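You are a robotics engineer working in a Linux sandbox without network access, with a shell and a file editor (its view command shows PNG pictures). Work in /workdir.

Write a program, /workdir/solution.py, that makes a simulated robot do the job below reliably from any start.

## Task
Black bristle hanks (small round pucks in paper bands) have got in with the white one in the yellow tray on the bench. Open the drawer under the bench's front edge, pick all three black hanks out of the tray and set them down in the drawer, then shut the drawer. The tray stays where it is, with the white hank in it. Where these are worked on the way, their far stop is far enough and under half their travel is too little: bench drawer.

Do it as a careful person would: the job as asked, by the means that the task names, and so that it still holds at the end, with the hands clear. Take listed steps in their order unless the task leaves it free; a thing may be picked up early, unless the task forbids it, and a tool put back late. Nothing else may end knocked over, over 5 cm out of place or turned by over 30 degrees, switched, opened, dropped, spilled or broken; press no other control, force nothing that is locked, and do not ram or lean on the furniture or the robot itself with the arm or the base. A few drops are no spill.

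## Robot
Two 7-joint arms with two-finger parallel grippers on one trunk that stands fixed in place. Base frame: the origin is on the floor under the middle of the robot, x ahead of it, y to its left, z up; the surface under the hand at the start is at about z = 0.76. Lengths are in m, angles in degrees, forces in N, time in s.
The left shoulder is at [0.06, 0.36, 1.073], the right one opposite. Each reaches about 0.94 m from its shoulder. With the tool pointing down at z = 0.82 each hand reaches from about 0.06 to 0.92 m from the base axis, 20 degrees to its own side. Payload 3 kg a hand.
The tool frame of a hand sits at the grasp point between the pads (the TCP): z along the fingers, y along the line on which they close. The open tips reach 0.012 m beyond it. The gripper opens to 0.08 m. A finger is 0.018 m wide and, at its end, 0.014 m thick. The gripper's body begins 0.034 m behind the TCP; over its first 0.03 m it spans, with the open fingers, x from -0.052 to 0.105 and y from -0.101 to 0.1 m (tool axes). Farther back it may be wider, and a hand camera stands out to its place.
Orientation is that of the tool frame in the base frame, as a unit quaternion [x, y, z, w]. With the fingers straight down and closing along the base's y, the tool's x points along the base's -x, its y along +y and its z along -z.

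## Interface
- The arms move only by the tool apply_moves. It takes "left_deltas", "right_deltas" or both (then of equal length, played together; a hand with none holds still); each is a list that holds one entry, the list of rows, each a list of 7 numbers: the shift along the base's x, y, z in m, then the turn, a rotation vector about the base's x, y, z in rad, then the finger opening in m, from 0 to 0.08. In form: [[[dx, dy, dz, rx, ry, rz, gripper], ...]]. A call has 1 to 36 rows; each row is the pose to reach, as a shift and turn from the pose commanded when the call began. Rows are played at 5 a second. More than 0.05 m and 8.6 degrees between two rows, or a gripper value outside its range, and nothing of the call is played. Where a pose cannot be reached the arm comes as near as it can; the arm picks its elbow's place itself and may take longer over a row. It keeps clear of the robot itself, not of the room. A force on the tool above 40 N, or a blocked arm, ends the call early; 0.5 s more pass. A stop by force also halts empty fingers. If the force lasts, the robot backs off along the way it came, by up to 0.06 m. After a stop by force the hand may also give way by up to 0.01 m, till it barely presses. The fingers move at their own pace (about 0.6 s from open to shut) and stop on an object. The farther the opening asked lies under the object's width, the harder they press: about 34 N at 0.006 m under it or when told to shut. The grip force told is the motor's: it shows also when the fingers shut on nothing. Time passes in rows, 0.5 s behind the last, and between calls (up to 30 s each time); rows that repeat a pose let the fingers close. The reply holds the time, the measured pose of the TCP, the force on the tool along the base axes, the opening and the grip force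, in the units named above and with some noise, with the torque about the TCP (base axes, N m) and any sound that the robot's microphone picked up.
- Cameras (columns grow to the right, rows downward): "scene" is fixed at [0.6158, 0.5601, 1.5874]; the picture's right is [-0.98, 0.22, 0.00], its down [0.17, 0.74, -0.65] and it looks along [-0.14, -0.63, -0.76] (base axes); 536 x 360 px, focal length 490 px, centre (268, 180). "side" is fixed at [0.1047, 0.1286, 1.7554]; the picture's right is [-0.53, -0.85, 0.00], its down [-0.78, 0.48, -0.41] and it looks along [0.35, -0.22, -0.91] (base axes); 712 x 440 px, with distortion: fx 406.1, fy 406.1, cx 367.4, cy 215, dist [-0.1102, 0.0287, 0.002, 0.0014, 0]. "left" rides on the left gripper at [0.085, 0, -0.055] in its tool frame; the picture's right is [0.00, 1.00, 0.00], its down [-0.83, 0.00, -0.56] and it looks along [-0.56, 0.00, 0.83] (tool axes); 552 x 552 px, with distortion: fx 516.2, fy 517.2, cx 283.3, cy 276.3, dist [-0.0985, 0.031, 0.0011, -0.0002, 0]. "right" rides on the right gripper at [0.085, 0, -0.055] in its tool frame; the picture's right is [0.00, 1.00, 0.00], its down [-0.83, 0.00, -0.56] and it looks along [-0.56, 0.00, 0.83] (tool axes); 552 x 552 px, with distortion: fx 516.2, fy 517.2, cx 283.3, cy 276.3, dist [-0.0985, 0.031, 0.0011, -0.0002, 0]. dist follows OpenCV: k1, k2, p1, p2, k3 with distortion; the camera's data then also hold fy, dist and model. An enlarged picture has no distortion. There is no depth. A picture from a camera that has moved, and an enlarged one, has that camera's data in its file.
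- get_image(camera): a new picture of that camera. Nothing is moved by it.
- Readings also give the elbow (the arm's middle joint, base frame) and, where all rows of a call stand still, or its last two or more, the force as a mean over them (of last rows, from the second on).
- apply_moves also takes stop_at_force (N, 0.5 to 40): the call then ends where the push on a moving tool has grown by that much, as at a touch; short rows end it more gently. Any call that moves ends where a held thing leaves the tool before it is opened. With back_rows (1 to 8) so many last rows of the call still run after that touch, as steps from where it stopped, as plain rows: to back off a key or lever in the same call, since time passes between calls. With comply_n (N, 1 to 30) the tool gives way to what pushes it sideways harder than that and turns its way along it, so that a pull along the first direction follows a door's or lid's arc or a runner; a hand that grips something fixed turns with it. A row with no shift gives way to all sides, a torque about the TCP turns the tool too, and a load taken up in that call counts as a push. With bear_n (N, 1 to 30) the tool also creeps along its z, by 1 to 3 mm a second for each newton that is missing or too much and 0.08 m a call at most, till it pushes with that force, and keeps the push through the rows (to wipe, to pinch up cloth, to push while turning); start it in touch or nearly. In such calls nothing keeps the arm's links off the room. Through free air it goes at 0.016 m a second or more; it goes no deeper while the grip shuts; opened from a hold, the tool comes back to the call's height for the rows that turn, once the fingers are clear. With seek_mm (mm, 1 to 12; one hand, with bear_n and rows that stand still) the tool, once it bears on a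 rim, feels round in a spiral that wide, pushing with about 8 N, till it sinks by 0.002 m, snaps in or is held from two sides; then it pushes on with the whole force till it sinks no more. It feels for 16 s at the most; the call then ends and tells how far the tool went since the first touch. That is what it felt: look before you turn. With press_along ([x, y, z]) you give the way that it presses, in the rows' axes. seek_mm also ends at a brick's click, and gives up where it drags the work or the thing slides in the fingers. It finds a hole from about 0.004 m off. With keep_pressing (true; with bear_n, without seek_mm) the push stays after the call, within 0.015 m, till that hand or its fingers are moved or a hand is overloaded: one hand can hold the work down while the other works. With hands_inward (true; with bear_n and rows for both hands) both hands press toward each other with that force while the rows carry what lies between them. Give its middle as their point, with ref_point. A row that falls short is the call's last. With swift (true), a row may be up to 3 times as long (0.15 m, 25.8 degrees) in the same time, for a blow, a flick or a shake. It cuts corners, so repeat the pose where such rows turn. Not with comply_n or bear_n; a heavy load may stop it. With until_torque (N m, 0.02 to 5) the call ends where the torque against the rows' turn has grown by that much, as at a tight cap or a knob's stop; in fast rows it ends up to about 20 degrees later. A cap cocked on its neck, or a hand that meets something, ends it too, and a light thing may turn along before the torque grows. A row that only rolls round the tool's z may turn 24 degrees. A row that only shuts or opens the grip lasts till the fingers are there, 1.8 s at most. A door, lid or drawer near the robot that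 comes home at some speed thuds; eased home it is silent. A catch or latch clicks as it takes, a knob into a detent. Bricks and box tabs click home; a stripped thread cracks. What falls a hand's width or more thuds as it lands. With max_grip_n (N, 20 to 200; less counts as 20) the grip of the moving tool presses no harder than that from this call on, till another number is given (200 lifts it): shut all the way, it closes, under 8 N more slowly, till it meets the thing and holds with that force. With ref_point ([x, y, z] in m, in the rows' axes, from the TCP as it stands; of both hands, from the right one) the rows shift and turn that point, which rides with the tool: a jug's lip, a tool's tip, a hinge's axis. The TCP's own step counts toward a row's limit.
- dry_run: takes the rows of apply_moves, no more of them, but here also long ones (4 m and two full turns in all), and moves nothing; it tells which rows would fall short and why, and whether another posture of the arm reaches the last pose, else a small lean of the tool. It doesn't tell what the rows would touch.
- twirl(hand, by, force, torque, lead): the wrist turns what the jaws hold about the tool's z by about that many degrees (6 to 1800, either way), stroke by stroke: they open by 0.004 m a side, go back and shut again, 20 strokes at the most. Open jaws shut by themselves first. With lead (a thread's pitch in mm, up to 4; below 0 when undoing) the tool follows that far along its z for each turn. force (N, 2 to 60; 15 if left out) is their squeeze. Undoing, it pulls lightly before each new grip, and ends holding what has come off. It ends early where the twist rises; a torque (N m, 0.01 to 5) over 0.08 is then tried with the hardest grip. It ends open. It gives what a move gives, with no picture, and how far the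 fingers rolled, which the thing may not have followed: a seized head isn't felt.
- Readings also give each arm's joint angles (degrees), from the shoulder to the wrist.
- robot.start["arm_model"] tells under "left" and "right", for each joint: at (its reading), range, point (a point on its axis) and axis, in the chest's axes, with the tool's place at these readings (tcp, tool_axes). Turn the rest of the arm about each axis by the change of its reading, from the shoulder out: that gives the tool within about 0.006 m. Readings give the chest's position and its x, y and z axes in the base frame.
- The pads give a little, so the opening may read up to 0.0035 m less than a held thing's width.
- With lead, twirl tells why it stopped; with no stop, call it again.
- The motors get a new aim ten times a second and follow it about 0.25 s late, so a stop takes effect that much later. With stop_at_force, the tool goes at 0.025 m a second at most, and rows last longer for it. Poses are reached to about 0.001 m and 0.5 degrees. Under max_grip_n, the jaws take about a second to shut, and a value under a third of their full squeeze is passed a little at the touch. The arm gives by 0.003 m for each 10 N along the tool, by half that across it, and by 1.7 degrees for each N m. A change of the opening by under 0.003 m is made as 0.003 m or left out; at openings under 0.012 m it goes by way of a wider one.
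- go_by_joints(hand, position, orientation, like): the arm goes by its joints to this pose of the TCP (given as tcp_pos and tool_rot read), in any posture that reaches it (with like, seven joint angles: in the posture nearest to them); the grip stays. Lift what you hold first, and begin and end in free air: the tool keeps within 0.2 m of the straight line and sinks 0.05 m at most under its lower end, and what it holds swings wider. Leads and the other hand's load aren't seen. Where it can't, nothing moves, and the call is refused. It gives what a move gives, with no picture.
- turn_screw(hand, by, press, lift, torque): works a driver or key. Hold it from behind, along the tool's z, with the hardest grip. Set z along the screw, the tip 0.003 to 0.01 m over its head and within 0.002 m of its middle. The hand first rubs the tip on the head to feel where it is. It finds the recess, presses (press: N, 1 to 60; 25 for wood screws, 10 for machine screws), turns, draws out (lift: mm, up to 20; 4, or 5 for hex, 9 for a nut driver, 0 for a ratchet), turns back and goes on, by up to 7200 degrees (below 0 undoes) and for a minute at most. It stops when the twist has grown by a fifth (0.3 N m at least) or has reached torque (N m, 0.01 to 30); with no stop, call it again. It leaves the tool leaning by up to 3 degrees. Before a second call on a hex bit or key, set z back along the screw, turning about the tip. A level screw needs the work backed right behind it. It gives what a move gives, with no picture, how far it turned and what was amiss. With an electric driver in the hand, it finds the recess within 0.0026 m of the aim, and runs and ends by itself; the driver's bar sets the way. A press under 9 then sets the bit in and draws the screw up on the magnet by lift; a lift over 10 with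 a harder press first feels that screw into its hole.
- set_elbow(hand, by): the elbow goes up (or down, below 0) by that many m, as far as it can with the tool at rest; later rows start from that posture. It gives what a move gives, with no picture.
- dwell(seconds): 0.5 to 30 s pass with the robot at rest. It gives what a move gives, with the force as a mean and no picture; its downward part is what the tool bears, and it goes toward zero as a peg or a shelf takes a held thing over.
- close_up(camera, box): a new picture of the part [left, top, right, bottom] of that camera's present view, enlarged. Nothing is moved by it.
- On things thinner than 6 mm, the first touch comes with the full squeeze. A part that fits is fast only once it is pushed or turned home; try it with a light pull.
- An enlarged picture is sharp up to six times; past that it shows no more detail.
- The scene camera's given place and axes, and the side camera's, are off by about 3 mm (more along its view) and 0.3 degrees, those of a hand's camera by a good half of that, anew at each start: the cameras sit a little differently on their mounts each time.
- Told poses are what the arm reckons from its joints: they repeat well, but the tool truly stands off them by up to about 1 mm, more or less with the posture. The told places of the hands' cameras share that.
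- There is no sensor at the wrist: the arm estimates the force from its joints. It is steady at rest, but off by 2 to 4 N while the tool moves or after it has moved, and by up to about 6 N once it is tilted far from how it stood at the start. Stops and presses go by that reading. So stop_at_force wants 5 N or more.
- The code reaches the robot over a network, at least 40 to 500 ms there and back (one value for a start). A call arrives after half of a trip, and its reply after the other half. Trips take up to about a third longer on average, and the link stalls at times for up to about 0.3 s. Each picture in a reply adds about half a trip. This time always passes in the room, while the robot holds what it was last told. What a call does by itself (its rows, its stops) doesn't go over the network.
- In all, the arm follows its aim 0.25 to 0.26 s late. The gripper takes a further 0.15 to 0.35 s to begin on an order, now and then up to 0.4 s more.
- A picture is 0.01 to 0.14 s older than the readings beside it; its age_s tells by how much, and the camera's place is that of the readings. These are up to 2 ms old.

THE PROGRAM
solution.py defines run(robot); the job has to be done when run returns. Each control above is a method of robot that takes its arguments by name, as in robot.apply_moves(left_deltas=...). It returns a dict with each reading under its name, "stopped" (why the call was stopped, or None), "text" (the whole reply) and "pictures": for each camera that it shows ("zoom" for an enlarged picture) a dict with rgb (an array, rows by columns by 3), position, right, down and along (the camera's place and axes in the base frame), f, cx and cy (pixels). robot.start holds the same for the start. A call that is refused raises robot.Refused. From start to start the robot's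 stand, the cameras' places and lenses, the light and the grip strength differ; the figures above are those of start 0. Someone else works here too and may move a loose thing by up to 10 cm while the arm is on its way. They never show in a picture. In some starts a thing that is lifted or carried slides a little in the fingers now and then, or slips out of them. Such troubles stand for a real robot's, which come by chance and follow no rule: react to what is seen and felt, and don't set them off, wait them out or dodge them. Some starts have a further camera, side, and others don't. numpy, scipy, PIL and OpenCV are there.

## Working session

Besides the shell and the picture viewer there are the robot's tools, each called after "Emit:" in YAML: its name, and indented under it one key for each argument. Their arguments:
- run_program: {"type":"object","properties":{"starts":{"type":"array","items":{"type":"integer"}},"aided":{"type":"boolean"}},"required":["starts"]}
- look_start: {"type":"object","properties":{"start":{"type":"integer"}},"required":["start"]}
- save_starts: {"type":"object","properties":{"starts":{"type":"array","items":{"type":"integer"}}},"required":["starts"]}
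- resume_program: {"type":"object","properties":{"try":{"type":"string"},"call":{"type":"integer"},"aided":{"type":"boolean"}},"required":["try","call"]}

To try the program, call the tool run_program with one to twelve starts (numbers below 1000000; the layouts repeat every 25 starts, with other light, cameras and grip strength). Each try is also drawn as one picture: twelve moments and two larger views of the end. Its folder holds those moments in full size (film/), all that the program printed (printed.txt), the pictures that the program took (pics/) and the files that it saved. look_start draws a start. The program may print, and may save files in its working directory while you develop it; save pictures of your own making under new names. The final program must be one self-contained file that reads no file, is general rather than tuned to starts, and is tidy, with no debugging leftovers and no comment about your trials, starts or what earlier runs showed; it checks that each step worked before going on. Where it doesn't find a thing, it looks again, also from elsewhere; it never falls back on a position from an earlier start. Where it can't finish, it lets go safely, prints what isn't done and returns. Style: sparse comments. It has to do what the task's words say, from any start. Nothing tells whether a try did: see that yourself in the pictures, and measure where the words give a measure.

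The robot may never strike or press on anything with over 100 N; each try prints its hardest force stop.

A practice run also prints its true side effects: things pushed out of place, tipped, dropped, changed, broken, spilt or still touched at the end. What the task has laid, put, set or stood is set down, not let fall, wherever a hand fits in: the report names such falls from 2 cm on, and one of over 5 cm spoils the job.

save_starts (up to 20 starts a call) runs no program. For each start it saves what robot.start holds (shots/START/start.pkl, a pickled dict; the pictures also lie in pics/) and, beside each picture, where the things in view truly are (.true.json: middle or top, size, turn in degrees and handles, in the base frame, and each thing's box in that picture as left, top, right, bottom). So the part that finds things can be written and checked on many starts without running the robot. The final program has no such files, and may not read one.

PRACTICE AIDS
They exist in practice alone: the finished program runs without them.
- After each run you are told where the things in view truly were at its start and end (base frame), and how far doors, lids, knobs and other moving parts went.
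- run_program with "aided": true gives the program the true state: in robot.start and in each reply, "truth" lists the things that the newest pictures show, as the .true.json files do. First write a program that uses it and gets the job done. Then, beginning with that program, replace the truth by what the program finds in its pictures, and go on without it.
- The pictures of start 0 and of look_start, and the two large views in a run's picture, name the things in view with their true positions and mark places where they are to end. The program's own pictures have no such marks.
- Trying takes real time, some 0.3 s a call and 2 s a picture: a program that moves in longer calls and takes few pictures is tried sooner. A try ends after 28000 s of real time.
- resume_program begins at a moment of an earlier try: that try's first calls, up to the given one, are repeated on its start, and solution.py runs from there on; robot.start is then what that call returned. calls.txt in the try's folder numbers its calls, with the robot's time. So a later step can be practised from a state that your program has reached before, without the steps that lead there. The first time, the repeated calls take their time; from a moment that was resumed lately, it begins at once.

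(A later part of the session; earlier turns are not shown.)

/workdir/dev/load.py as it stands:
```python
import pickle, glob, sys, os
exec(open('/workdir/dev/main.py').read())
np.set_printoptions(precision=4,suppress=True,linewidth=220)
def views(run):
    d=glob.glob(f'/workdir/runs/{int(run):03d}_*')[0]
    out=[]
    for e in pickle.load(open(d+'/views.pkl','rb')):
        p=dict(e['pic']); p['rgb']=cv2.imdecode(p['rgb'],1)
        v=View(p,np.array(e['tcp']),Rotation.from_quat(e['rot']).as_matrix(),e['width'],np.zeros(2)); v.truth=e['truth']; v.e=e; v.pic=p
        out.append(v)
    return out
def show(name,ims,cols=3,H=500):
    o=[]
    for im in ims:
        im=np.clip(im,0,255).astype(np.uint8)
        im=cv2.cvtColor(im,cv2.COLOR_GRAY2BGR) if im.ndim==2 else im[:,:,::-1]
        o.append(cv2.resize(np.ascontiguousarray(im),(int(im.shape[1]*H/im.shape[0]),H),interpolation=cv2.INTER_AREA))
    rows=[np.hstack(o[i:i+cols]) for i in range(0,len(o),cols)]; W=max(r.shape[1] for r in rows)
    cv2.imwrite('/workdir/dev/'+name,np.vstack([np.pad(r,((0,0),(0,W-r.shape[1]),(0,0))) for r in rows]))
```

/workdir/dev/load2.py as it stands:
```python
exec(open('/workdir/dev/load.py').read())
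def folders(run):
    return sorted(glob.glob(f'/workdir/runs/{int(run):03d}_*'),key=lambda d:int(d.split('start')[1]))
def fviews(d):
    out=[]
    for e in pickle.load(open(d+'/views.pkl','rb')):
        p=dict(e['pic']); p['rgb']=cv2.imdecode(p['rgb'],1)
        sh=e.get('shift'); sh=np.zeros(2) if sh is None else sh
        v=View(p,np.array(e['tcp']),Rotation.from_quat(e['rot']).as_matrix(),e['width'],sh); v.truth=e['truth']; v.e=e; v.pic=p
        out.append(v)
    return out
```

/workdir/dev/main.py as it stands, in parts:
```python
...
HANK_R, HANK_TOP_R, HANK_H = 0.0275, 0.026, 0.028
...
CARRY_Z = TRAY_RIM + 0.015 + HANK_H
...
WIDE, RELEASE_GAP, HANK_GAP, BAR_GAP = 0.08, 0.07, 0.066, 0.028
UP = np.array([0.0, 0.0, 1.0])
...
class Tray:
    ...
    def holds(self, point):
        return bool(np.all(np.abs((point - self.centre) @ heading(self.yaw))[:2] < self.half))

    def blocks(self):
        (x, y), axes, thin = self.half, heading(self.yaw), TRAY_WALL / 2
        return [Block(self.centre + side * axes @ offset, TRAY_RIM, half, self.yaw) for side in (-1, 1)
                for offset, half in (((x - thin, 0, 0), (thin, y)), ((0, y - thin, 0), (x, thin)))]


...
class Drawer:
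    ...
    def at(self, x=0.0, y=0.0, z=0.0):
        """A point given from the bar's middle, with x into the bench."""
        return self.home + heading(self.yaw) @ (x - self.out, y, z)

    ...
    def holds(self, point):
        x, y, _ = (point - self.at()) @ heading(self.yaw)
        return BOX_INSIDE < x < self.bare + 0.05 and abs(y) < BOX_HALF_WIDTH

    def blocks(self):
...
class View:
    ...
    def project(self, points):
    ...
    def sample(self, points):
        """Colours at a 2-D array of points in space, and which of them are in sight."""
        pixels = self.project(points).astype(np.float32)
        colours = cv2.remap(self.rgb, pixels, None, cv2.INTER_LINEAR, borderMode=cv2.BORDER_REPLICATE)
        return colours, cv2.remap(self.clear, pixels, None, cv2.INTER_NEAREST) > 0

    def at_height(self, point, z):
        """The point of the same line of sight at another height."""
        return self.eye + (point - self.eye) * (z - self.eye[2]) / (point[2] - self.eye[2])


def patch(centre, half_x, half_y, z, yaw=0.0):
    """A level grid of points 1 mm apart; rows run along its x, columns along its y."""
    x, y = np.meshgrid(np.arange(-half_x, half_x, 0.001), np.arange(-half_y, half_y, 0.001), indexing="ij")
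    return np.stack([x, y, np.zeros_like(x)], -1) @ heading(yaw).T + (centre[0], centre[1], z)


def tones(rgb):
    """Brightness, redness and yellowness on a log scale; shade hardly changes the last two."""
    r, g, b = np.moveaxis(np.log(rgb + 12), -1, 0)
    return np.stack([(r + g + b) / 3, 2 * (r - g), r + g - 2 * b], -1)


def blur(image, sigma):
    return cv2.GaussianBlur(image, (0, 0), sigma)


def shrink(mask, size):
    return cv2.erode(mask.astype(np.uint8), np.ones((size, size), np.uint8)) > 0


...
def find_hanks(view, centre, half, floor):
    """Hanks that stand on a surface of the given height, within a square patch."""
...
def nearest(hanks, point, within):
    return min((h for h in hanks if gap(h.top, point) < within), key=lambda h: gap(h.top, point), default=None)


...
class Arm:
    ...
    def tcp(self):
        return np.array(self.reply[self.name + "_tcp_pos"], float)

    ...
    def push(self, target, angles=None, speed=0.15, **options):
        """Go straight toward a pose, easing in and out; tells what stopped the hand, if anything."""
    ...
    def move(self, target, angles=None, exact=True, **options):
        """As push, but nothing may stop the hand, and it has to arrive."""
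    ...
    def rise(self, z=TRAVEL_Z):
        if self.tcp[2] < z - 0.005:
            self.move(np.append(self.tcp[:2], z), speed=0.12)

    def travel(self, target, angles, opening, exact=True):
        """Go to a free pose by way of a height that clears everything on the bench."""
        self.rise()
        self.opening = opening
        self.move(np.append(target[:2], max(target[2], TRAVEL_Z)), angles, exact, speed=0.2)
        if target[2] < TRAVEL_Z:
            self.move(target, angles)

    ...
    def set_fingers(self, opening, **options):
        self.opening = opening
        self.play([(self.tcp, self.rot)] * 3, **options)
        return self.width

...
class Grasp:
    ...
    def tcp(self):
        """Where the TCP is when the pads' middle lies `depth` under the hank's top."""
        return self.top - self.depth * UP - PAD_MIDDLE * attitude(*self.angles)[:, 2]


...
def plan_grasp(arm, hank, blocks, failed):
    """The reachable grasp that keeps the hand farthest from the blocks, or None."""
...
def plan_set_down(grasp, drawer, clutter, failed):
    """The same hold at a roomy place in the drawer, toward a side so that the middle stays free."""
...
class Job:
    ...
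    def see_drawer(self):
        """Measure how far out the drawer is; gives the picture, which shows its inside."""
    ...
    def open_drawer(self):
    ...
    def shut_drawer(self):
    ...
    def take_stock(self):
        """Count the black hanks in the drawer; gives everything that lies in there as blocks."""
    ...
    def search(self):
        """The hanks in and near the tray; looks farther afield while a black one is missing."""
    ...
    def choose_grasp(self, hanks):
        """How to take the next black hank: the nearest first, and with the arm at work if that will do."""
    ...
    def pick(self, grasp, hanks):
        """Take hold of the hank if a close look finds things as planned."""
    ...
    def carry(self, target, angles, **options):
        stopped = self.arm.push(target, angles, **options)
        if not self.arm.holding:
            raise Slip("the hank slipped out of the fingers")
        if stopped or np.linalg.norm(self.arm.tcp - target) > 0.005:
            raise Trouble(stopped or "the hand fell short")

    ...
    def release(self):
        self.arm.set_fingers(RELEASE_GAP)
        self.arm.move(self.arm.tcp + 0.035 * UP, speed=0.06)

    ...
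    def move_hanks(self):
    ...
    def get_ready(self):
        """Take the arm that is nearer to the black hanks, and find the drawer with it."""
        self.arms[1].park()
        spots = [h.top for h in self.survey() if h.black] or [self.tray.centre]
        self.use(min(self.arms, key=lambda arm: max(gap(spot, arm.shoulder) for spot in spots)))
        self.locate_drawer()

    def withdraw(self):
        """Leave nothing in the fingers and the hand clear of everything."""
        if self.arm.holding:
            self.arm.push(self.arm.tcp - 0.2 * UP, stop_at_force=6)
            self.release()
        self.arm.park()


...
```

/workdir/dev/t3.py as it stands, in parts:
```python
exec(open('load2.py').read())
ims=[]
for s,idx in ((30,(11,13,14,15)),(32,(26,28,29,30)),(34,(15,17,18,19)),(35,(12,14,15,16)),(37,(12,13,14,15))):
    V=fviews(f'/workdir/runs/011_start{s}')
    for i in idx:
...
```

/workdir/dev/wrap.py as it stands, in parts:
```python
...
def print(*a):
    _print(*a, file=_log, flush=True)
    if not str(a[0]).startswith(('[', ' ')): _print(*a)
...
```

View /workdir/dev/m.png

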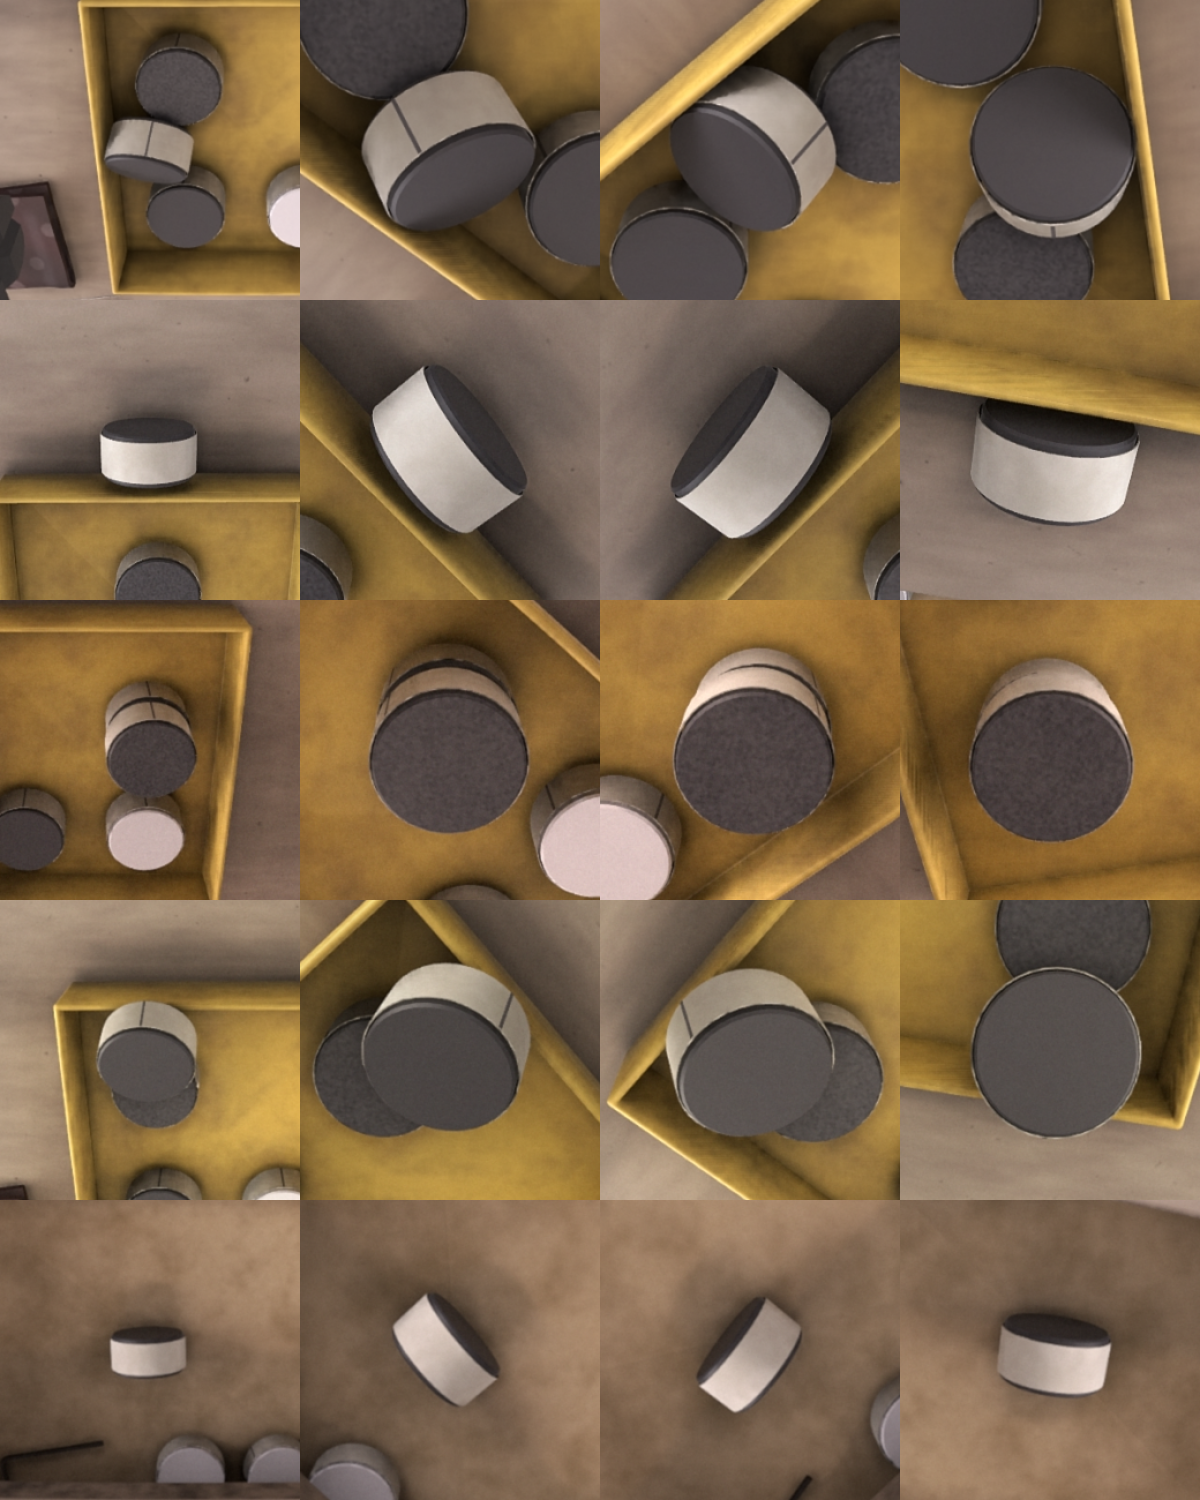

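```bash
cd /workdir/dev; cat > exp2.py <<'EOF'

def run(robot):
    job = Job(robot); job.get_ready(); job.open_drawer()
    arm = job.arm
    mode = MODES[round(job.tray.centre[1] * 20), round(job.tray.centre[0] * 20)]
    print('mode', mode)
    clutter = job.take_stock(); hanks = job.search()
    if mode == 'drag':
        for force, vec in ((4, (-0.02, -0.02, 0)), (7, (0.02, 0.02, 0))):
            hank = min((h for h in job.search() if h.black), key=lambda h: h.top[0] + h.top[1])
            arm.travel(hank.top + 0.022 * UP, (45, 0, 0), 0.0)
            print('touch', arm.push(hank.top + 0.004 * UP, stop_at_force=5), arm.tcp - hank.top)
            print('drag', arm.push(arm.tcp + vec, speed=0.02, bear_n=force), arm.tcp - hank.top, arm.reply[arm.name + '_wrist_force'])
            arm.rise()
            h2 = nearest(job.search(), hank.top, 0.04)
            print('moved', h2.top - hank.top, job.tray.centre)
        job.move_hanks(); job.shut_drawer(); job.withdraw(); return
    grasp = job.choose_grasp(hanks)
    place = plan_set_down(grasp, job.drawer, clutter, [])
    job.pick(grasp, hanks)
    level = CARRY_Z - place.top[2] + place.tcp[2]
    job.carry(np.append(arm.tcp[:2], level), None)
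    job.carry(np.append(place.tcp[:2], level), place.angles)
    job.carry(place.tcp + 0.07 * UP, place.angles)
    arm.set_fingers(0.07)
    if mode == 'repick':
        view = job.see_drawer(); drawer = job.drawer
        hs = [h for h in find_hanks(view, drawer.at(0.17), 0.22, drawer.floor) if drawer.holds(h.top)]
        hank = nearest([h for h in hs if h.black], place.top, 0.1)
        g = plan_grasp(arm, hank, drawer.blocks() + clutter, [])
        print('regrasp', g.yaw, g.tilt, g.room)
        arm.travel(g.tcp + 0.05 * UP, g.angles, HANK_GAP)
        arm.move(g.tcp, g.angles, stop_at_force=9)
        print('w', arm.set_fingers(0.0, max_grip_n=35))
        arm.move(g.tcp + 0.04 * UP, speed=0.05)
        arm.move(g.tcp + 0.016 * UP, speed=0.05)
        print(arm.push(g.tcp - 0.016 * UP, speed=0.008, stop_at_force=6))
        job.release()
    job.move_hanks(); job.shut_drawer(); job.withdraw()
MODES = {(0, 15): 'repick', (2, 15): 'drag', (1, 15): 'leave', (0, 16): 'leave'}
EOF
cat main.py exp2.py wrap.py > ../solution.py; python3 -m py_compile ../solution.py
```

```text
(no output)
```

Emit:
run_program:
  starts: [0,1,12]
  aided: true

```text
start 0: the program ran to its end; ended at 306 s after 127 calls; force stops 0; side effects: none; picture: runs/013_start0/film.png
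truly, at the start (base frame, m): bench drawer middle [0.658, -0.07, 0.669], slid to 0.0 (shut 0.0, open 0.25); black bristle hank middle [0.705, -0.056, 0.778], turned -90.0 degrees; black bristle hank middle [0.705, 0.028, 0.778], turned -90.0 degrees; black bristle hank middle [0.805, -0.056, 0.778], turned -90.0 degrees; paper band middle [0.705, 0.028, 0.778], turned -90.0 degrees; paper band middle [0.705, -0.056, 0.778], turned -90.0 degrees; yellow hank tray middle [0.753, -0.014, 0.782], turned -90.0 degrees; bristle hank middle [0.805, 0.028, 0.778], turned -90.0 degrees; paper band middle [0.805, 0.028, 0.778], turned -90.0 degrees; dotted arm cloth middle [0.86, -0.292, 0.766], its own corners [[0.797, -0.159, 0.763], [0.825, -0.431, 0.763], [0.83, -0.432, 0.769], [0.803, -0.161, 0.769]], 53% lying open; blue rod lock knob middle [0.969, 0.264, 0.996], turned to -0.0 degrees (shut 0.0, open 120.0); paper band middle [0.805, -0.056, 0.778], turned -90.0 degrees; taped feeder weight middle [0.995, 0.215, 1.162], slid to 0.0494 (shut 0.05, open 0.158); black feeder lever middle [0.922, 0.264, 0.831], turned to -0.0 degrees (shut 0.0, open 8.0); bristle hank middle [0.85, 0.322, 0.774], turned -20.0 degrees; paper band middle [0.85, 0.322, 0.774], turned -20.0 degrees
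truly, at the end (base frame, m): bench drawer middle [0.658, -0.07, 0.669], slid to -0.0 (shut 0.0, open 0.25); black bristle hank middle [0.647, 0.005, 0.662], turned -135.0 degrees; black bristle hank middle [0.591, -0.131, 0.662], turned -36.0 degrees; black bristle hank middle [0.688, -0.161, 0.662], turned -80.0 degrees
truly, parts that move: bench drawer slides from 0 (shut) to 250 (open) mm: 0 at the start, 0 to 242.9 on the way, -0 at the end; blue rod lock knob turns from 0 (shut) to 120 (open) degrees: -0 at the start, -0 to -0 on the way, -0 at the end; taped feeder weight slides from 50 (shut) to 158 (open) mm: 49.4 at the start, 49.4 to 49.4 on the way, 49.4 at the end; black feeder lever turns from 0 (shut) to 8 (open) degrees: -0 at the start, -0 to -0 on the way, -0 at the end; picker slide slides from 0 (shut) to 22 (open) mm: -0 at the start, -0 to -0 on the way, -0 at the end; white clamp lever turns from 0 (shut) to 60 (open) degrees: 0 at the start, 0 to 0 on the way, 0 at the end
mode repick
regrasp 0.0 -4.0 0.009010734
w 0.0543
stopped in row 12 (right hand): the force on the tool changed by as much as was asked; the commanded pose now lies on the row's line, as far along as the tool got
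cpu 3.9

start 1: the program ran to its end; ended at 308 s after 141 calls; force stops 0; side effects: none; picture: runs/013_start1/film.png
truly, at the start (base frame, m): bench drawer middle [0.658, 0.03, 0.669], slid to 0.0 (shut 0.0, open 0.25); black bristle hank middle [0.705, 0.044, 0.778], turned -90.0 degrees; black bristle hank middle [0.705, 0.128, 0.778], turned -90.0 degrees; black bristle hank middle [0.805, 0.044, 0.778], turned -90.0 degrees; dotted arm cloth middle [0.86, -0.192, 0.766], its own corners [[0.797, -0.059, 0.763], [0.825, -0.331, 0.763], [0.83, -0.332, 0.769], [0.803, -0.061, 0.769]], 53% lying open; paper band middle [0.705, 0.044, 0.778], turned -90.0 degrees; paper band middle [0.705, 0.128, 0.778], turned -90.0 degrees; hairpin wire middle [0.939, -0.178, 0.76], turned -81.0 degrees; hairpin wire middle [0.94, -0.171, 0.762], turned -83.0 degrees; hairpin wire middle [0.944, -0.17, 0.763], turned -81.0 degrees; hairpin wire middle [0.952, -0.181, 0.767], turned -82.0 degrees; hairpin wire middle [0.946, -0.166, 0.764], turned -84.0 degrees; hairpin wire middle [0.951, -0.171, 0.765], turned -82.0 degrees; hairpin wire middle [0.954, -0.176, 0.766], turned -85.0 degrees; hairpin wire middle [0.95, -0.167, 0.76], turned -82.0 degrees; paper band middle [0.805, 0.044, 0.778], turned -90.0 degrees
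truly, at the end (base frame, m): bench drawer middle [0.658, 0.03, 0.669], slid to -0.0 (shut 0.0, open 0.25); black bristle hank middle [0.645, 0.105, 0.662], turned -145.0 degrees; black bristle hank middle [0.648, -0.046, 0.662], turned -45.0 degrees; black bristle hank middle [0.717, -0.045, 0.662], turned -45.0 degrees
truly, parts that move: bench drawer slides from 0 (shut) to 250 (open) mm: 0 at the start, 0 to 242.8 on the way, -0 at the end; blue rod lock knob turns from 0 (shut) to 120 (open) degrees: -0 at the start, -0 to -0 on the way, -0 at the end; taped feeder weight slides from 50 (shut) to 158 (open) mm: 49.4 at the start, 49.4 to 49.4 on the way, 49.4 at the end; black feeder lever turns from 0 (shut) to 8 (open) degrees: -0 at the start, -0 to -0 on the way, -0 at the end; picker slide slides from 0 (shut) to 22 (open) mm: -0 at the start, -0 to -0 on the way, -0 at the end; white clamp lever turns from 0 (shut) to 60 (open) degrees: 0 at the start, 0 to 0 on the way, 0 at the end
mode drag
touch stopped in row 3 (left hand): the force on the tool changed by as much as was asked; the commanded pose now lies on the row's line, as far along as the tool got [ 0.00083555 -0.0001605   0.012     ]
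drag None [-0.01956445 -0.0194605   0.0121    ] [1.3, 2.6, 3.5]
moved [-0.01921345 -0.01861441  0.        ] [0.75349993 0.08649994 0.76      ]
touch stopped in row 3 (left hand): the force on the tool changed by as much as was asked; the commanded pose now lies on the row's line, as far along as the tool got [2.31278255e-04 1.17060486e-05 1.21000000e-02]
drag None [0.02023128 0.01861171 0.0121    ] [-3.0, -2.3, 8.6]
moved [0.01972241 0.01796689 0.        ] [0.75349987 0.08649993 0.76      ]
cpu 5.3

start 12: the program ran to its end; ended at 303 s after 115 calls; force stops 0; side effects: none; picture: runs/013_start12/film.png
truly, at the start (base frame, m): bench drawer middle [0.708, -0.07, 0.669], slid to 0.0 (shut 0.0, open 0.25); black bristle hank middle [0.755, -0.056, 0.778], turned -90.0 degrees; black bristle hank middle [0.755, 0.028, 0.778], turned -90.0 degrees; black bristle hank middle [0.855, -0.056, 0.778], turned -90.0 degrees; paper band middle [0.755, 0.028, 0.778], turned -90.0 degrees; paper band middle [0.755, -0.056, 0.778], turned -90.0 degrees; yellow hank tray middle [0.803, -0.014, 0.782], turned -90.0 degrees; bristle hank middle [0.855, 0.028, 0.778], turned -90.0 degrees; paper band middle [0.855, 0.028, 0.778], turned -90.0 degrees; paper band middle [0.855, -0.056, 0.778], turned -90.0 degrees; bristle hank middle [0.9, 0.322, 0.774], turned -20.0 degrees; paper band middle [0.9, 0.322, 0.774], turned -20.0 degrees; black feeder lever middle [0.972, 0.264, 0.831], turned to -0.0 degrees (shut 0.0, open 8.0)
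truly, at the end (base frame, m): bench drawer middle [0.708, -0.07, 0.669], slid to -0.0 (shut 0.0, open 0.25); black bristle hank middle [0.72, 0.003, 0.662], turned -120.0 degrees; black bristle hank middle [0.737, -0.162, 0.662], turned 179.0 degrees; black bristle hank middle [0.67, -0.147, 0.662], turned 45.0 degrees
truly, parts that move: bench drawer slides from 0 (shut) to 250 (open) mm: 0 at the start, 0 to 241.4 on the way, -0 at the end; black feeder lever turns from 0 (shut) to 8 (open) degrees: -0 at the start, -0 to -0 on the way, -0 at the end; blue rod lock knob turns from 0 (shut) to 120 (open) degrees: -0 at the start, -0 to -0 on the way, -0 at the end; taped feeder weight slides from 50 (shut) to 158 (open) mm: 49.4 at the start, 49.4 to 49.4 on the way, 49.4 at the end; picker slide slides from 0 (shut) to 22 (open) mm: -0 at the start, -0 to -0 on the way, -0 at the end; white clamp lever turns from 0 (shut) to 60 (open) degrees: 0 at the start, 0 to 0 on the way, 0 at the end
mode leave
cpu 3.6
```

```bash
cd /workdir/dev; grep -n "heard" ../runs/013_start12/log.txt | cut -c1-260; sed -i 's/    job.carry(place.tcp + 0.07 \* UP, place.angles)\n//; /job.carry(place.tcp + 0.07 \* UP/d' exp2.py; sed -i "s/^    job.move_hanks(); job.shut_drawer(); job.withdraw()$/    job.move_hanks(); job.shut_drawer(); job.withdraw()/" exp2.py; cat main.py exp2.py wrap.py > ../solution.py; python3 -m py_compile ../solution.py
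```

```text
(no output)
```

Emit:
run_program:
  starts: [0,12]
  aided: true

```text
start 0: the program crashed; ended at 115 s after 51 calls; force stops 0; side effects: black hank was dropped, not set down; black bristle hank was let fall 14 cm into its place; picture: runs/014_start0/film.png
truly, at the start (base frame, m): bench drawer middle [0.658, -0.07, 0.669], slid to 0.0 (shut 0.0, open 0.25); black bristle hank middle [0.705, -0.056, 0.778], turned -90.0 degrees; black bristle hank middle [0.705, 0.028, 0.778], turned -90.0 degrees; black bristle hank middle [0.805, -0.056, 0.778], turned -90.0 degrees; paper band middle [0.705, 0.028, 0.778], turned -90.0 degrees; paper band middle [0.705, -0.056, 0.778], turned -90.0 degrees; yellow hank tray middle [0.753, -0.014, 0.782], turned -90.0 degrees; bristle hank middle [0.805, 0.028, 0.778], turned -90.0 degrees; paper band middle [0.805, 0.028, 0.778], turned -90.0 degrees; dotted arm cloth middle [0.86, -0.292, 0.766], its own corners [[0.797, -0.159, 0.763], [0.825, -0.431, 0.763], [0.83, -0.432, 0.769], [0.803, -0.161, 0.769]], 53% lying open; blue rod lock knob middle [0.969, 0.264, 0.996], turned to -0.0 degrees (shut 0.0, open 120.0); paper band middle [0.805, -0.056, 0.778], turned -90.0 degrees; taped feeder weight middle [0.995, 0.215, 1.162], slid to 0.0494 (shut 0.05, open 0.158); black feeder lever middle [0.922, 0.264, 0.831], turned to -0.0 degrees (shut 0.0, open 8.0); bristle hank middle [0.85, 0.322, 0.774], turned -20.0 degrees; paper band middle [0.85, 0.322, 0.774], turned -20.0 degrees
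truly, at the end (base frame, m): bench drawer middle [0.416, -0.07, 0.669], slid to 0.2423 (shut 0.0, open 0.25); black bristle hank middle [0.705, -0.056, 0.778], turned -90.0 degrees; bench drawer's inside top [0.468, -0.07, 0.648], turned -90.0 degrees; black bristle hank middle [0.422, -0.19, 0.675], turned 29.0 degrees; black bristle hank middle [0.805, -0.056, 0.778], turned -90.0 degrees; paper band middle [0.422, -0.19, 0.675], turned 29.0 degrees; paper band middle [0.705, -0.056, 0.778], turned -90.0 degrees; bristle hank middle [0.558, -0.06, 0.662], turned 10.0 degrees; paper band middle [0.558, -0.06, 0.662], turned 10.0 degrees; bristle hank middle [0.458, 0.08, 0.662], turned 60.0 degrees; paper band middle [0.458, 0.08, 0.662], turned 60.0 degrees; bristle hank middle [0.558, 0.01, 0.662], turned -40.0 degrees; paper band middle [0.558, 0.01, 0.662], turned -40.0 degrees; hex key middle [0.559, -0.172, 0.65], turned -80.0 degrees; bristle hank middle [0.558, 0.08, 0.662], turned -90.0 degrees; paper band middle [0.558, 0.08, 0.662], turned -90.0 degrees
truly, parts that move: bench drawer slides from 0 (shut) to 250 (open) mm: 0 at the start, 0 to 242.3 on the way, 242.3 at the end; blue rod lock knob turns from 0 (shut) to 120 (open) degrees: -0 at the start, -0 to -0 on the way, -0 at the end; taped feeder weight slides from 50 (shut) to 158 (open) mm: 49.4 at the start, 49.4 to 49.4 on the way, 49.4 at the end; black feeder lever turns from 0 (shut) to 8 (open) degrees: -0 at the start, -0 to -0 on the way, -0 at the end; picker slide slides from 0 (shut) to 22 (open) mm: -0 at the start, -0 to -0 on the way, -0 at the end
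mode repick
cpu 1.7
Traceback (most recent call last):
  File "solution.py", line 949, in run
    _run(spy)
    ~~~~^^^^^
  File "solution.py", line 902, in run
    g = plan_grasp(arm, hank, drawer.blocks() + clutter, [])
  File "solution.py", line 539, in plan_grasp
    tcps = hank.top - options[:, 2:] * UP - PAD_MIDDLE * rots[..., 2]
           ^^^^^^^^
AttributeError: 'NoneType' object has no attribute 'top'

start 12: the program ran to its end; ended at 291 s after 113 calls; force stops 0; side effects: black hank was dropped, not set down; black bristle hank was let fall 11 cm into its place; picture: runs/014_start12/film.png
truly, at the start (base frame, m): bench drawer middle [0.708, -0.07, 0.669], slid to 0.0 (shut 0.0, open 0.25); black bristle hank middle [0.755, -0.056, 0.778], turned -90.0 degrees; black bristle hank middle [0.755, 0.028, 0.778], turned -90.0 degrees; black bristle hank middle [0.855, -0.056, 0.778], turned -90.0 degrees; paper band middle [0.755, 0.028, 0.778], turned -90.0 degrees; paper band middle [0.755, -0.056, 0.778], turned -90.0 degrees; yellow hank tray middle [0.803, -0.014, 0.782], turned -90.0 degrees; bristle hank middle [0.855, 0.028, 0.778], turned -90.0 degrees; paper band middle [0.855, 0.028, 0.778], turned -90.0 degrees; paper band middle [0.855, -0.056, 0.778], turned -90.0 degrees; bristle hank middle [0.9, 0.322, 0.774], turned -20.0 degrees; paper band middle [0.9, 0.322, 0.774], turned -20.0 degrees; black feeder lever middle [0.972, 0.264, 0.831], turned to -0.0 degrees (shut 0.0, open 8.0)
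truly, at the end (base frame, m): bench drawer middle [0.708, -0.07, 0.669], slid to -0.0 (shut 0.0, open 0.25); black bristle hank middle [0.721, 0.004, 0.662], turned -120.0 degrees; black bristle hank middle [0.729, -0.162, 0.662], turned -180.0 degrees; black bristle hank middle [0.781, -0.042, 0.662], turned -165.0 degrees
truly, parts that move: bench drawer slides from 0 (shut) to 250 (open) mm: 0 at the start, 0 to 242.7 on the way, -0 at the end; black feeder lever turns from 0 (shut) to 8 (open) degrees: -0 at the start, -0 to -0 on the way, -0 at the end; blue rod lock knob turns from 0 (shut) to 120 (open) degrees: -0 at the start, -0 to -0 on the way, -0 at the end; taped feeder weight slides from 50 (shut) to 158 (open) mm: 49.4 at the start, 49.4 to 49.4 on the way, 49.4 at the end; picker slide slides from 0 (shut) to 22 (open) mm: -0 at the start, -0 to -0 on the way, -0 at the end; white clamp lever turns from 0 (shut) to 60 (open) degrees: 0 at the start, 0 to 0 on the way, 0 at the end
mode leave
cpu 3.7
```

```bash
cd /workdir/dev; cat > fitdev.py <<'EOF'
exec(open('load2.py').read())
import time
def edge_field(tone, seen):
    gx, gy = (cv2.Sobel(blur(tone, 1.0), cv2.CV_32F, *order, scale=1 / 8) for order in ((0, 1), (1, 0)))
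    edges = ((gx + 1j * gy) ** 2).sum(-1)
    return edges * shrink(seen, 5) / (np.abs(edges) + 0.025 ** 2)
def unit(v): return v / np.linalg.norm(v, axis=-1, keepdims=True)
def prep(v):
    v.tone = tones(v.rgb)
    e = edge_field(v.tone, v.clear)
    v.edges = np.stack([e.real, e.imag], -1).astype(np.float32)
    v.soft = blur(v.edges, 3.0)
def rings(centres, axes, radius, count):
    angles = np.linspace(0, 2 * np.pi, count, endpoint=False)[:, None]
    u = unit(np.cross(axes, (0.8, 0.6, 0.001)))[:, None]
    return np.cos(angles) * u + np.sin(angles) * np.cross(axes[:, None], u)
def outline_scores(views, centres, axes, soft, each=False):
    spokes = rings(centres, axes, 1, 24)
    out=[]
    for view in views:
        sight = view.eye - centres
        face = axes * np.sign((axes * sight).sum(-1, keepdims=True)) * HANK_H / 2
        total=0
        for end, shown in ((face, 1), (-face*0.8, (spokes * sight[:, None]).sum(-1) > HANK_R)):
            pixels = view.project((centres + end)[:, None] + (HANK_TOP_R+0.0005) * spokes).astype(np.float32)
            run = (np.roll(pixels, 1, 1) - np.roll(pixels, -1, 1)) @ (1j, 1)
            edges = cv2.remap(view.soft if soft else view.edges, pixels, None, cv2.INTER_LINEAR) @ (1, -1j)
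            total = total - ((edges * run ** 2).real / (np.abs(run) ** 2 + 1e-6) * shown).sum(1) / 36
        out.append(total)
    return np.array(out) if each else np.mean(out,0)
def refine(views, centres, axes, rng):
    for step, soft in ((0.004, 1), (0.003, 1), (0.002, 1), (0.0015, 0), (0.001, 0), (0.0007, 0), (0.0004, 0)):
        best = np.argsort(-outline_scores(views, centres, axes, soft))[:12]
        centres, axes = (np.repeat(a[best], 25, 0) for a in (centres, axes))
        jitter = rng.normal(0, step, (2, *axes.shape)) * (np.arange(len(axes)) % 25 > 0)[:, None]
        centres, axes = centres + jitter[0], unit(axes + jitter[1] / HANK_R)
    s = outline_scores(views, centres, axes, 0); b = s.argmax()
    return centres[b], axes[b] * np.sign(axes[b, 2]), s[b]
def dark_spots(view, centre, half, z):
    points = patch(centre, half, half, z)
    rgb, seen = view.sample(points)
    tone = blur(tones(rgb), 1.0)
    ground = cv2.medianBlur(np.clip(rgb.max(-1),0,255).astype(np.uint8), 121)
    rough = np.abs(edge_field(tones(rgb), seen))
    plain = seen & (rough < 0.4) & (np.abs(tone[..., 2]) < 0.55) & (tone[..., 0] < np.log(ground + 12.) - 0.3)
    count, labels, stats, mids = cv2.connectedComponentsWithStats(shrink(plain, 3).astype(np.uint8), connectivity=4)
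    return [points[int(i), int(j)] for (j, i), area in zip(mids[1:], stats[1:, cv2.CC_STAT_AREA]) if 100 < area < 3000], shrink(plain,3), rgb
def from_spot(views, view, spot, floor, rng):
    faces = view.at_height(spot, floor + rng.uniform(0.02, 0.062, (1500, 1)))
    axes = unit(rng.normal(size=faces.shape))
    axes *= np.sign((axes @ (view.eye - spot)))[:, None]
    return refine(views, faces - axes * HANK_H / 2, axes, rng)
CASES=((30,11,(13,14,15)),(32,26,(28,29,30)),(34,15,(17,18,19)),(35,12,(14,15,16)),(37,12,(13,14,15)))
if __name__=='__main__':
    ims=[]
    for s,o,idx in CASES:
        V=fviews(f'/workdir/runs/011_start{s}'); _,t,spot=V[idx[0]].e['case']; c=np.array(t['centre']); floor=0.764 if c[2]>0.7 else 0.648
        vs=[V[i] for i in idx]
        for v in vs+[V[o]]: prep(v)
        print(s,c,t['tilt'])
        rng=np.random.default_rng(0)
        for v in [V[o]]+vs:
            spots,mask,rgb=dark_spots(v,spot,0.2 if v is V[o] else 0.09,floor+0.035)
            im=rgb.copy(); im[mask]=im[mask]*0.5+(0,0,127); ims.append(im)
            for p in spots:
                t0=time.time()
                cc,a,sc=from_spot([v] if v is V[o] else vs,v,p,floor,rng)
                print('   ','over' if v is V[o] else 'close',np.round((cc-c)*1000,1),'tilt %.0f az %.0f'%(np.degrees(np.arccos(a[2])),np.degrees(np.arctan2(a[1],a[0]))),'score %.2f'%sc, np.round(outline_scores(vs,cc[None],a[None],0,True)[:,0],2),'%.2fs'%(time.time()-t0))
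    show('m.png',ims,4,280)
EOF
python3 fitdev.py
```

```text
30 [ 0.751 -0.027  0.791] 40
    over [-129.4  117.    -1.2] tilt 74 az -0 score 0.74 [ 0.    0.   -0.05] 0.02s
    over [-128.1   23.9   -6.6] tilt 73 az -0 score 0.73 [-0.    0.06  0.01] 0.02s
    over [-47.2  20.7 -12.1] tilt 6 az -136 score 0.93 [0.6  0.37 0.42] 0.02s
    over [-32.7 145.4   0.6] tilt 73 az 90 score 0.67 [ 0.    0.01 -0.01] 0.02s
    close [-46.9  19.9 -14.4] tilt 2 az -137 score 0.69 [0.74 0.78 0.56] 0.04s
    close [-46.9  20.2 -14.1] tilt 2 az -120 score 0.70 [0.75 0.78 0.55] 0.04s
    close [-1.3 -0.9  0.3] tilt 41 az -11 score 0.87 [0.91 0.84 0.86] 0.04s
    close [ 52.4  21.6 -10.5] tilt 43 az -129 score 0.54 [0.38 0.66 0.58] 0.04s
    close [  66.5 -102.1  -10.7] tilt 79 az -169 score 0.25 [0.14 0.23 0.39] 0.04s
    close [-46.7  20.1 -14.6] tilt 3 az -128 score 0.69 [0.76 0.78 0.54] 0.04s
    close [ 25.3 -18.6  -1.8] tilt 88 az -89 score 0.46 [0.23 0.42 0.73] 0.03s
    close [ 53.7  20.3 -12.9] tilt 2 az 56 score 0.82 [0.84 0.8  0.84] 0.04s
32 [0.622 0.083 0.787] 90
    over [-118.8  -46.3  -27.6] tilt 28 az -84 score 0.44 [0.   0.02 0.  ] 0.02s
    over [-116.6  138.   -10.6] tilt 27 az 98 score 0.34 [ 0.  0. -0.] 0.02s
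    over [ 0.8 59.   9.1] tilt 73 az -6 score 0.67 [0.42 0.32 0.04] 0.02s
    over [ 16.1 -62.8   1.8] tilt 71 az -0 score 0.74 [ 0.39  0.48 -0.09] 0.02s
    over [89.9  3.6 -6. ] tilt 1 az 131 score 0.95 [0.83 0.75 0.1 ] 0.02s
    over [ 95.9  91.6 -11.8] tilt 73 az 90 score 0.69 [ 0.05 -0.01  0.  ] 0.02s
    close [ 4.4 67.  -8.2] tilt 76 az -7 score 0.38 [0.62 0.45 0.07] 0.04s
    close [ 92.6   4.3 -10.6] tilt 1 az -117 score 0.71 [0.93 0.92 0.27] 0.04s
    close [91.5  4.1 -8.9] tilt 6 az -34 score 0.71 [0.89 0.9  0.35] 0.04s
    close [94.5  4.  -9.5] tilt 45 az -168 score 0.50 [0.61 0.59 0.31] 0.04s
34 [0.723 0.025 0.806] 0
    over [-98.5 -31.7  18.8] tilt 70 az 0 score 0.71 [0.09 0.06 0.08] 0.02s
    over [ 3.3  0.6 -8.6] tilt 2 az -115 score 0.92 [0.43 0.45 0.28] 0.02s
    over [ -2.8  43.7 -15.5] tilt 73 az 90 score 0.80 [0.03 0.16 0.53] 0.02s
    over [ 79.6 -80.4 -27.4] tilt 5 az -117 score 0.96 [0.92 0.54 0.21] 0.02s
    close [-75.7 -54.3 -17.4] tilt 53 az 178 score 0.34 [0.18 0.06 0.8 ] 0.05s
    close [ 17.2  47.  -20.7] tilt 72 az 89 score 0.40 [0.24 0.27 0.7 ] 0.05s
    close [-1.9  0.1  0.7] tilt 2 az 31 score 0.87 [0.9  0.87 0.85] 0.05s
    close [-2.1 -0.1  0. ] tilt 2 az 24 score 0.87 [0.9  0.87 0.85] 0.05s
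    close [ 79.8 -80.7 -25.4] tilt 53 az 132 score 0.48 [0.8  0.44 0.22] 0.05s
    close [-2.  -0.1  0. ] tilt 2 az 13 score 0.87 [0.89 0.88 0.85] 0.05s
35 [0.668 0.044 0.813] 17
    over [-163.4  175.7  -37.9] tilt 31 az 89 score 0.33 [0. 0. 0.] 0.02s
    over [-44.6  61.7 -31. ] tilt 74 az -1 score 0.72 [ 0.28  0.27 -0.01] 0.02s
    over [ 1.2 -3.2 -4.3] tilt 16 az -9 score 0.86 [0.37 0.64 0.23] 0.02s
    over [ 23.5 125.1 -22.8] tilt 74 az 91 score 0.69 [ 0.07 -0.   -0.01] 0.02s
    over [ 27.6  -1.5 -23.8] tilt 10 az 157 score 0.60 [ 0.18  0.19 -0.01] 0.02s
    over [133.6  -1.9 -33.5] tilt 5 az -119 score 0.95 [0.6  0.66 0.  ] 0.02s
    close [-33.   71.  -23.4] tilt 79 az 0 score 0.48 [0.66 0.64 0.12] 0.05s
    close [-42.5  -3.6 -29.5] tilt 81 az -0 score 0.51 [0.65 0.62 0.27] 0.04s
    close [-0.8 -1.4 -0.4] tilt 16 az -12 score 0.80 [0.83 0.85 0.7 ] 0.04s
    close [ 50.2 -41.2 -24.4] tilt 88 az -87 score 0.37 [0.65 0.19 0.27] 0.04s
    close [ 34.8  -0.8 -32.1] tilt 14 az -43 score 0.47 [0.35 0.44 0.61] 0.05s
    close [-42.2  -3.1 -29.2] tilt 82 az -0 score 0.52 [0.65 0.63 0.28] 0.05s
    close [-0.6 -1.2 -0.5] tilt 16 az -13 score 0.80 [0.84 0.84 0.73] 0.05s
    close [ 35.3  -1.5 -33.3] tilt 10 az -40 score 0.51 [0.43 0.45 0.66] 0.05s
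    close [-0.9 -1.   0. ] tilt 16 az -14 score 0.80 [0.82 0.84 0.74] 0.04s
    close [ 37.5  -1.4 -35.8] tilt 6 az 162 score 0.56 [0.5  0.51 0.67] 0.04s
37 [ 0.504 -0.092  0.675] 90
```

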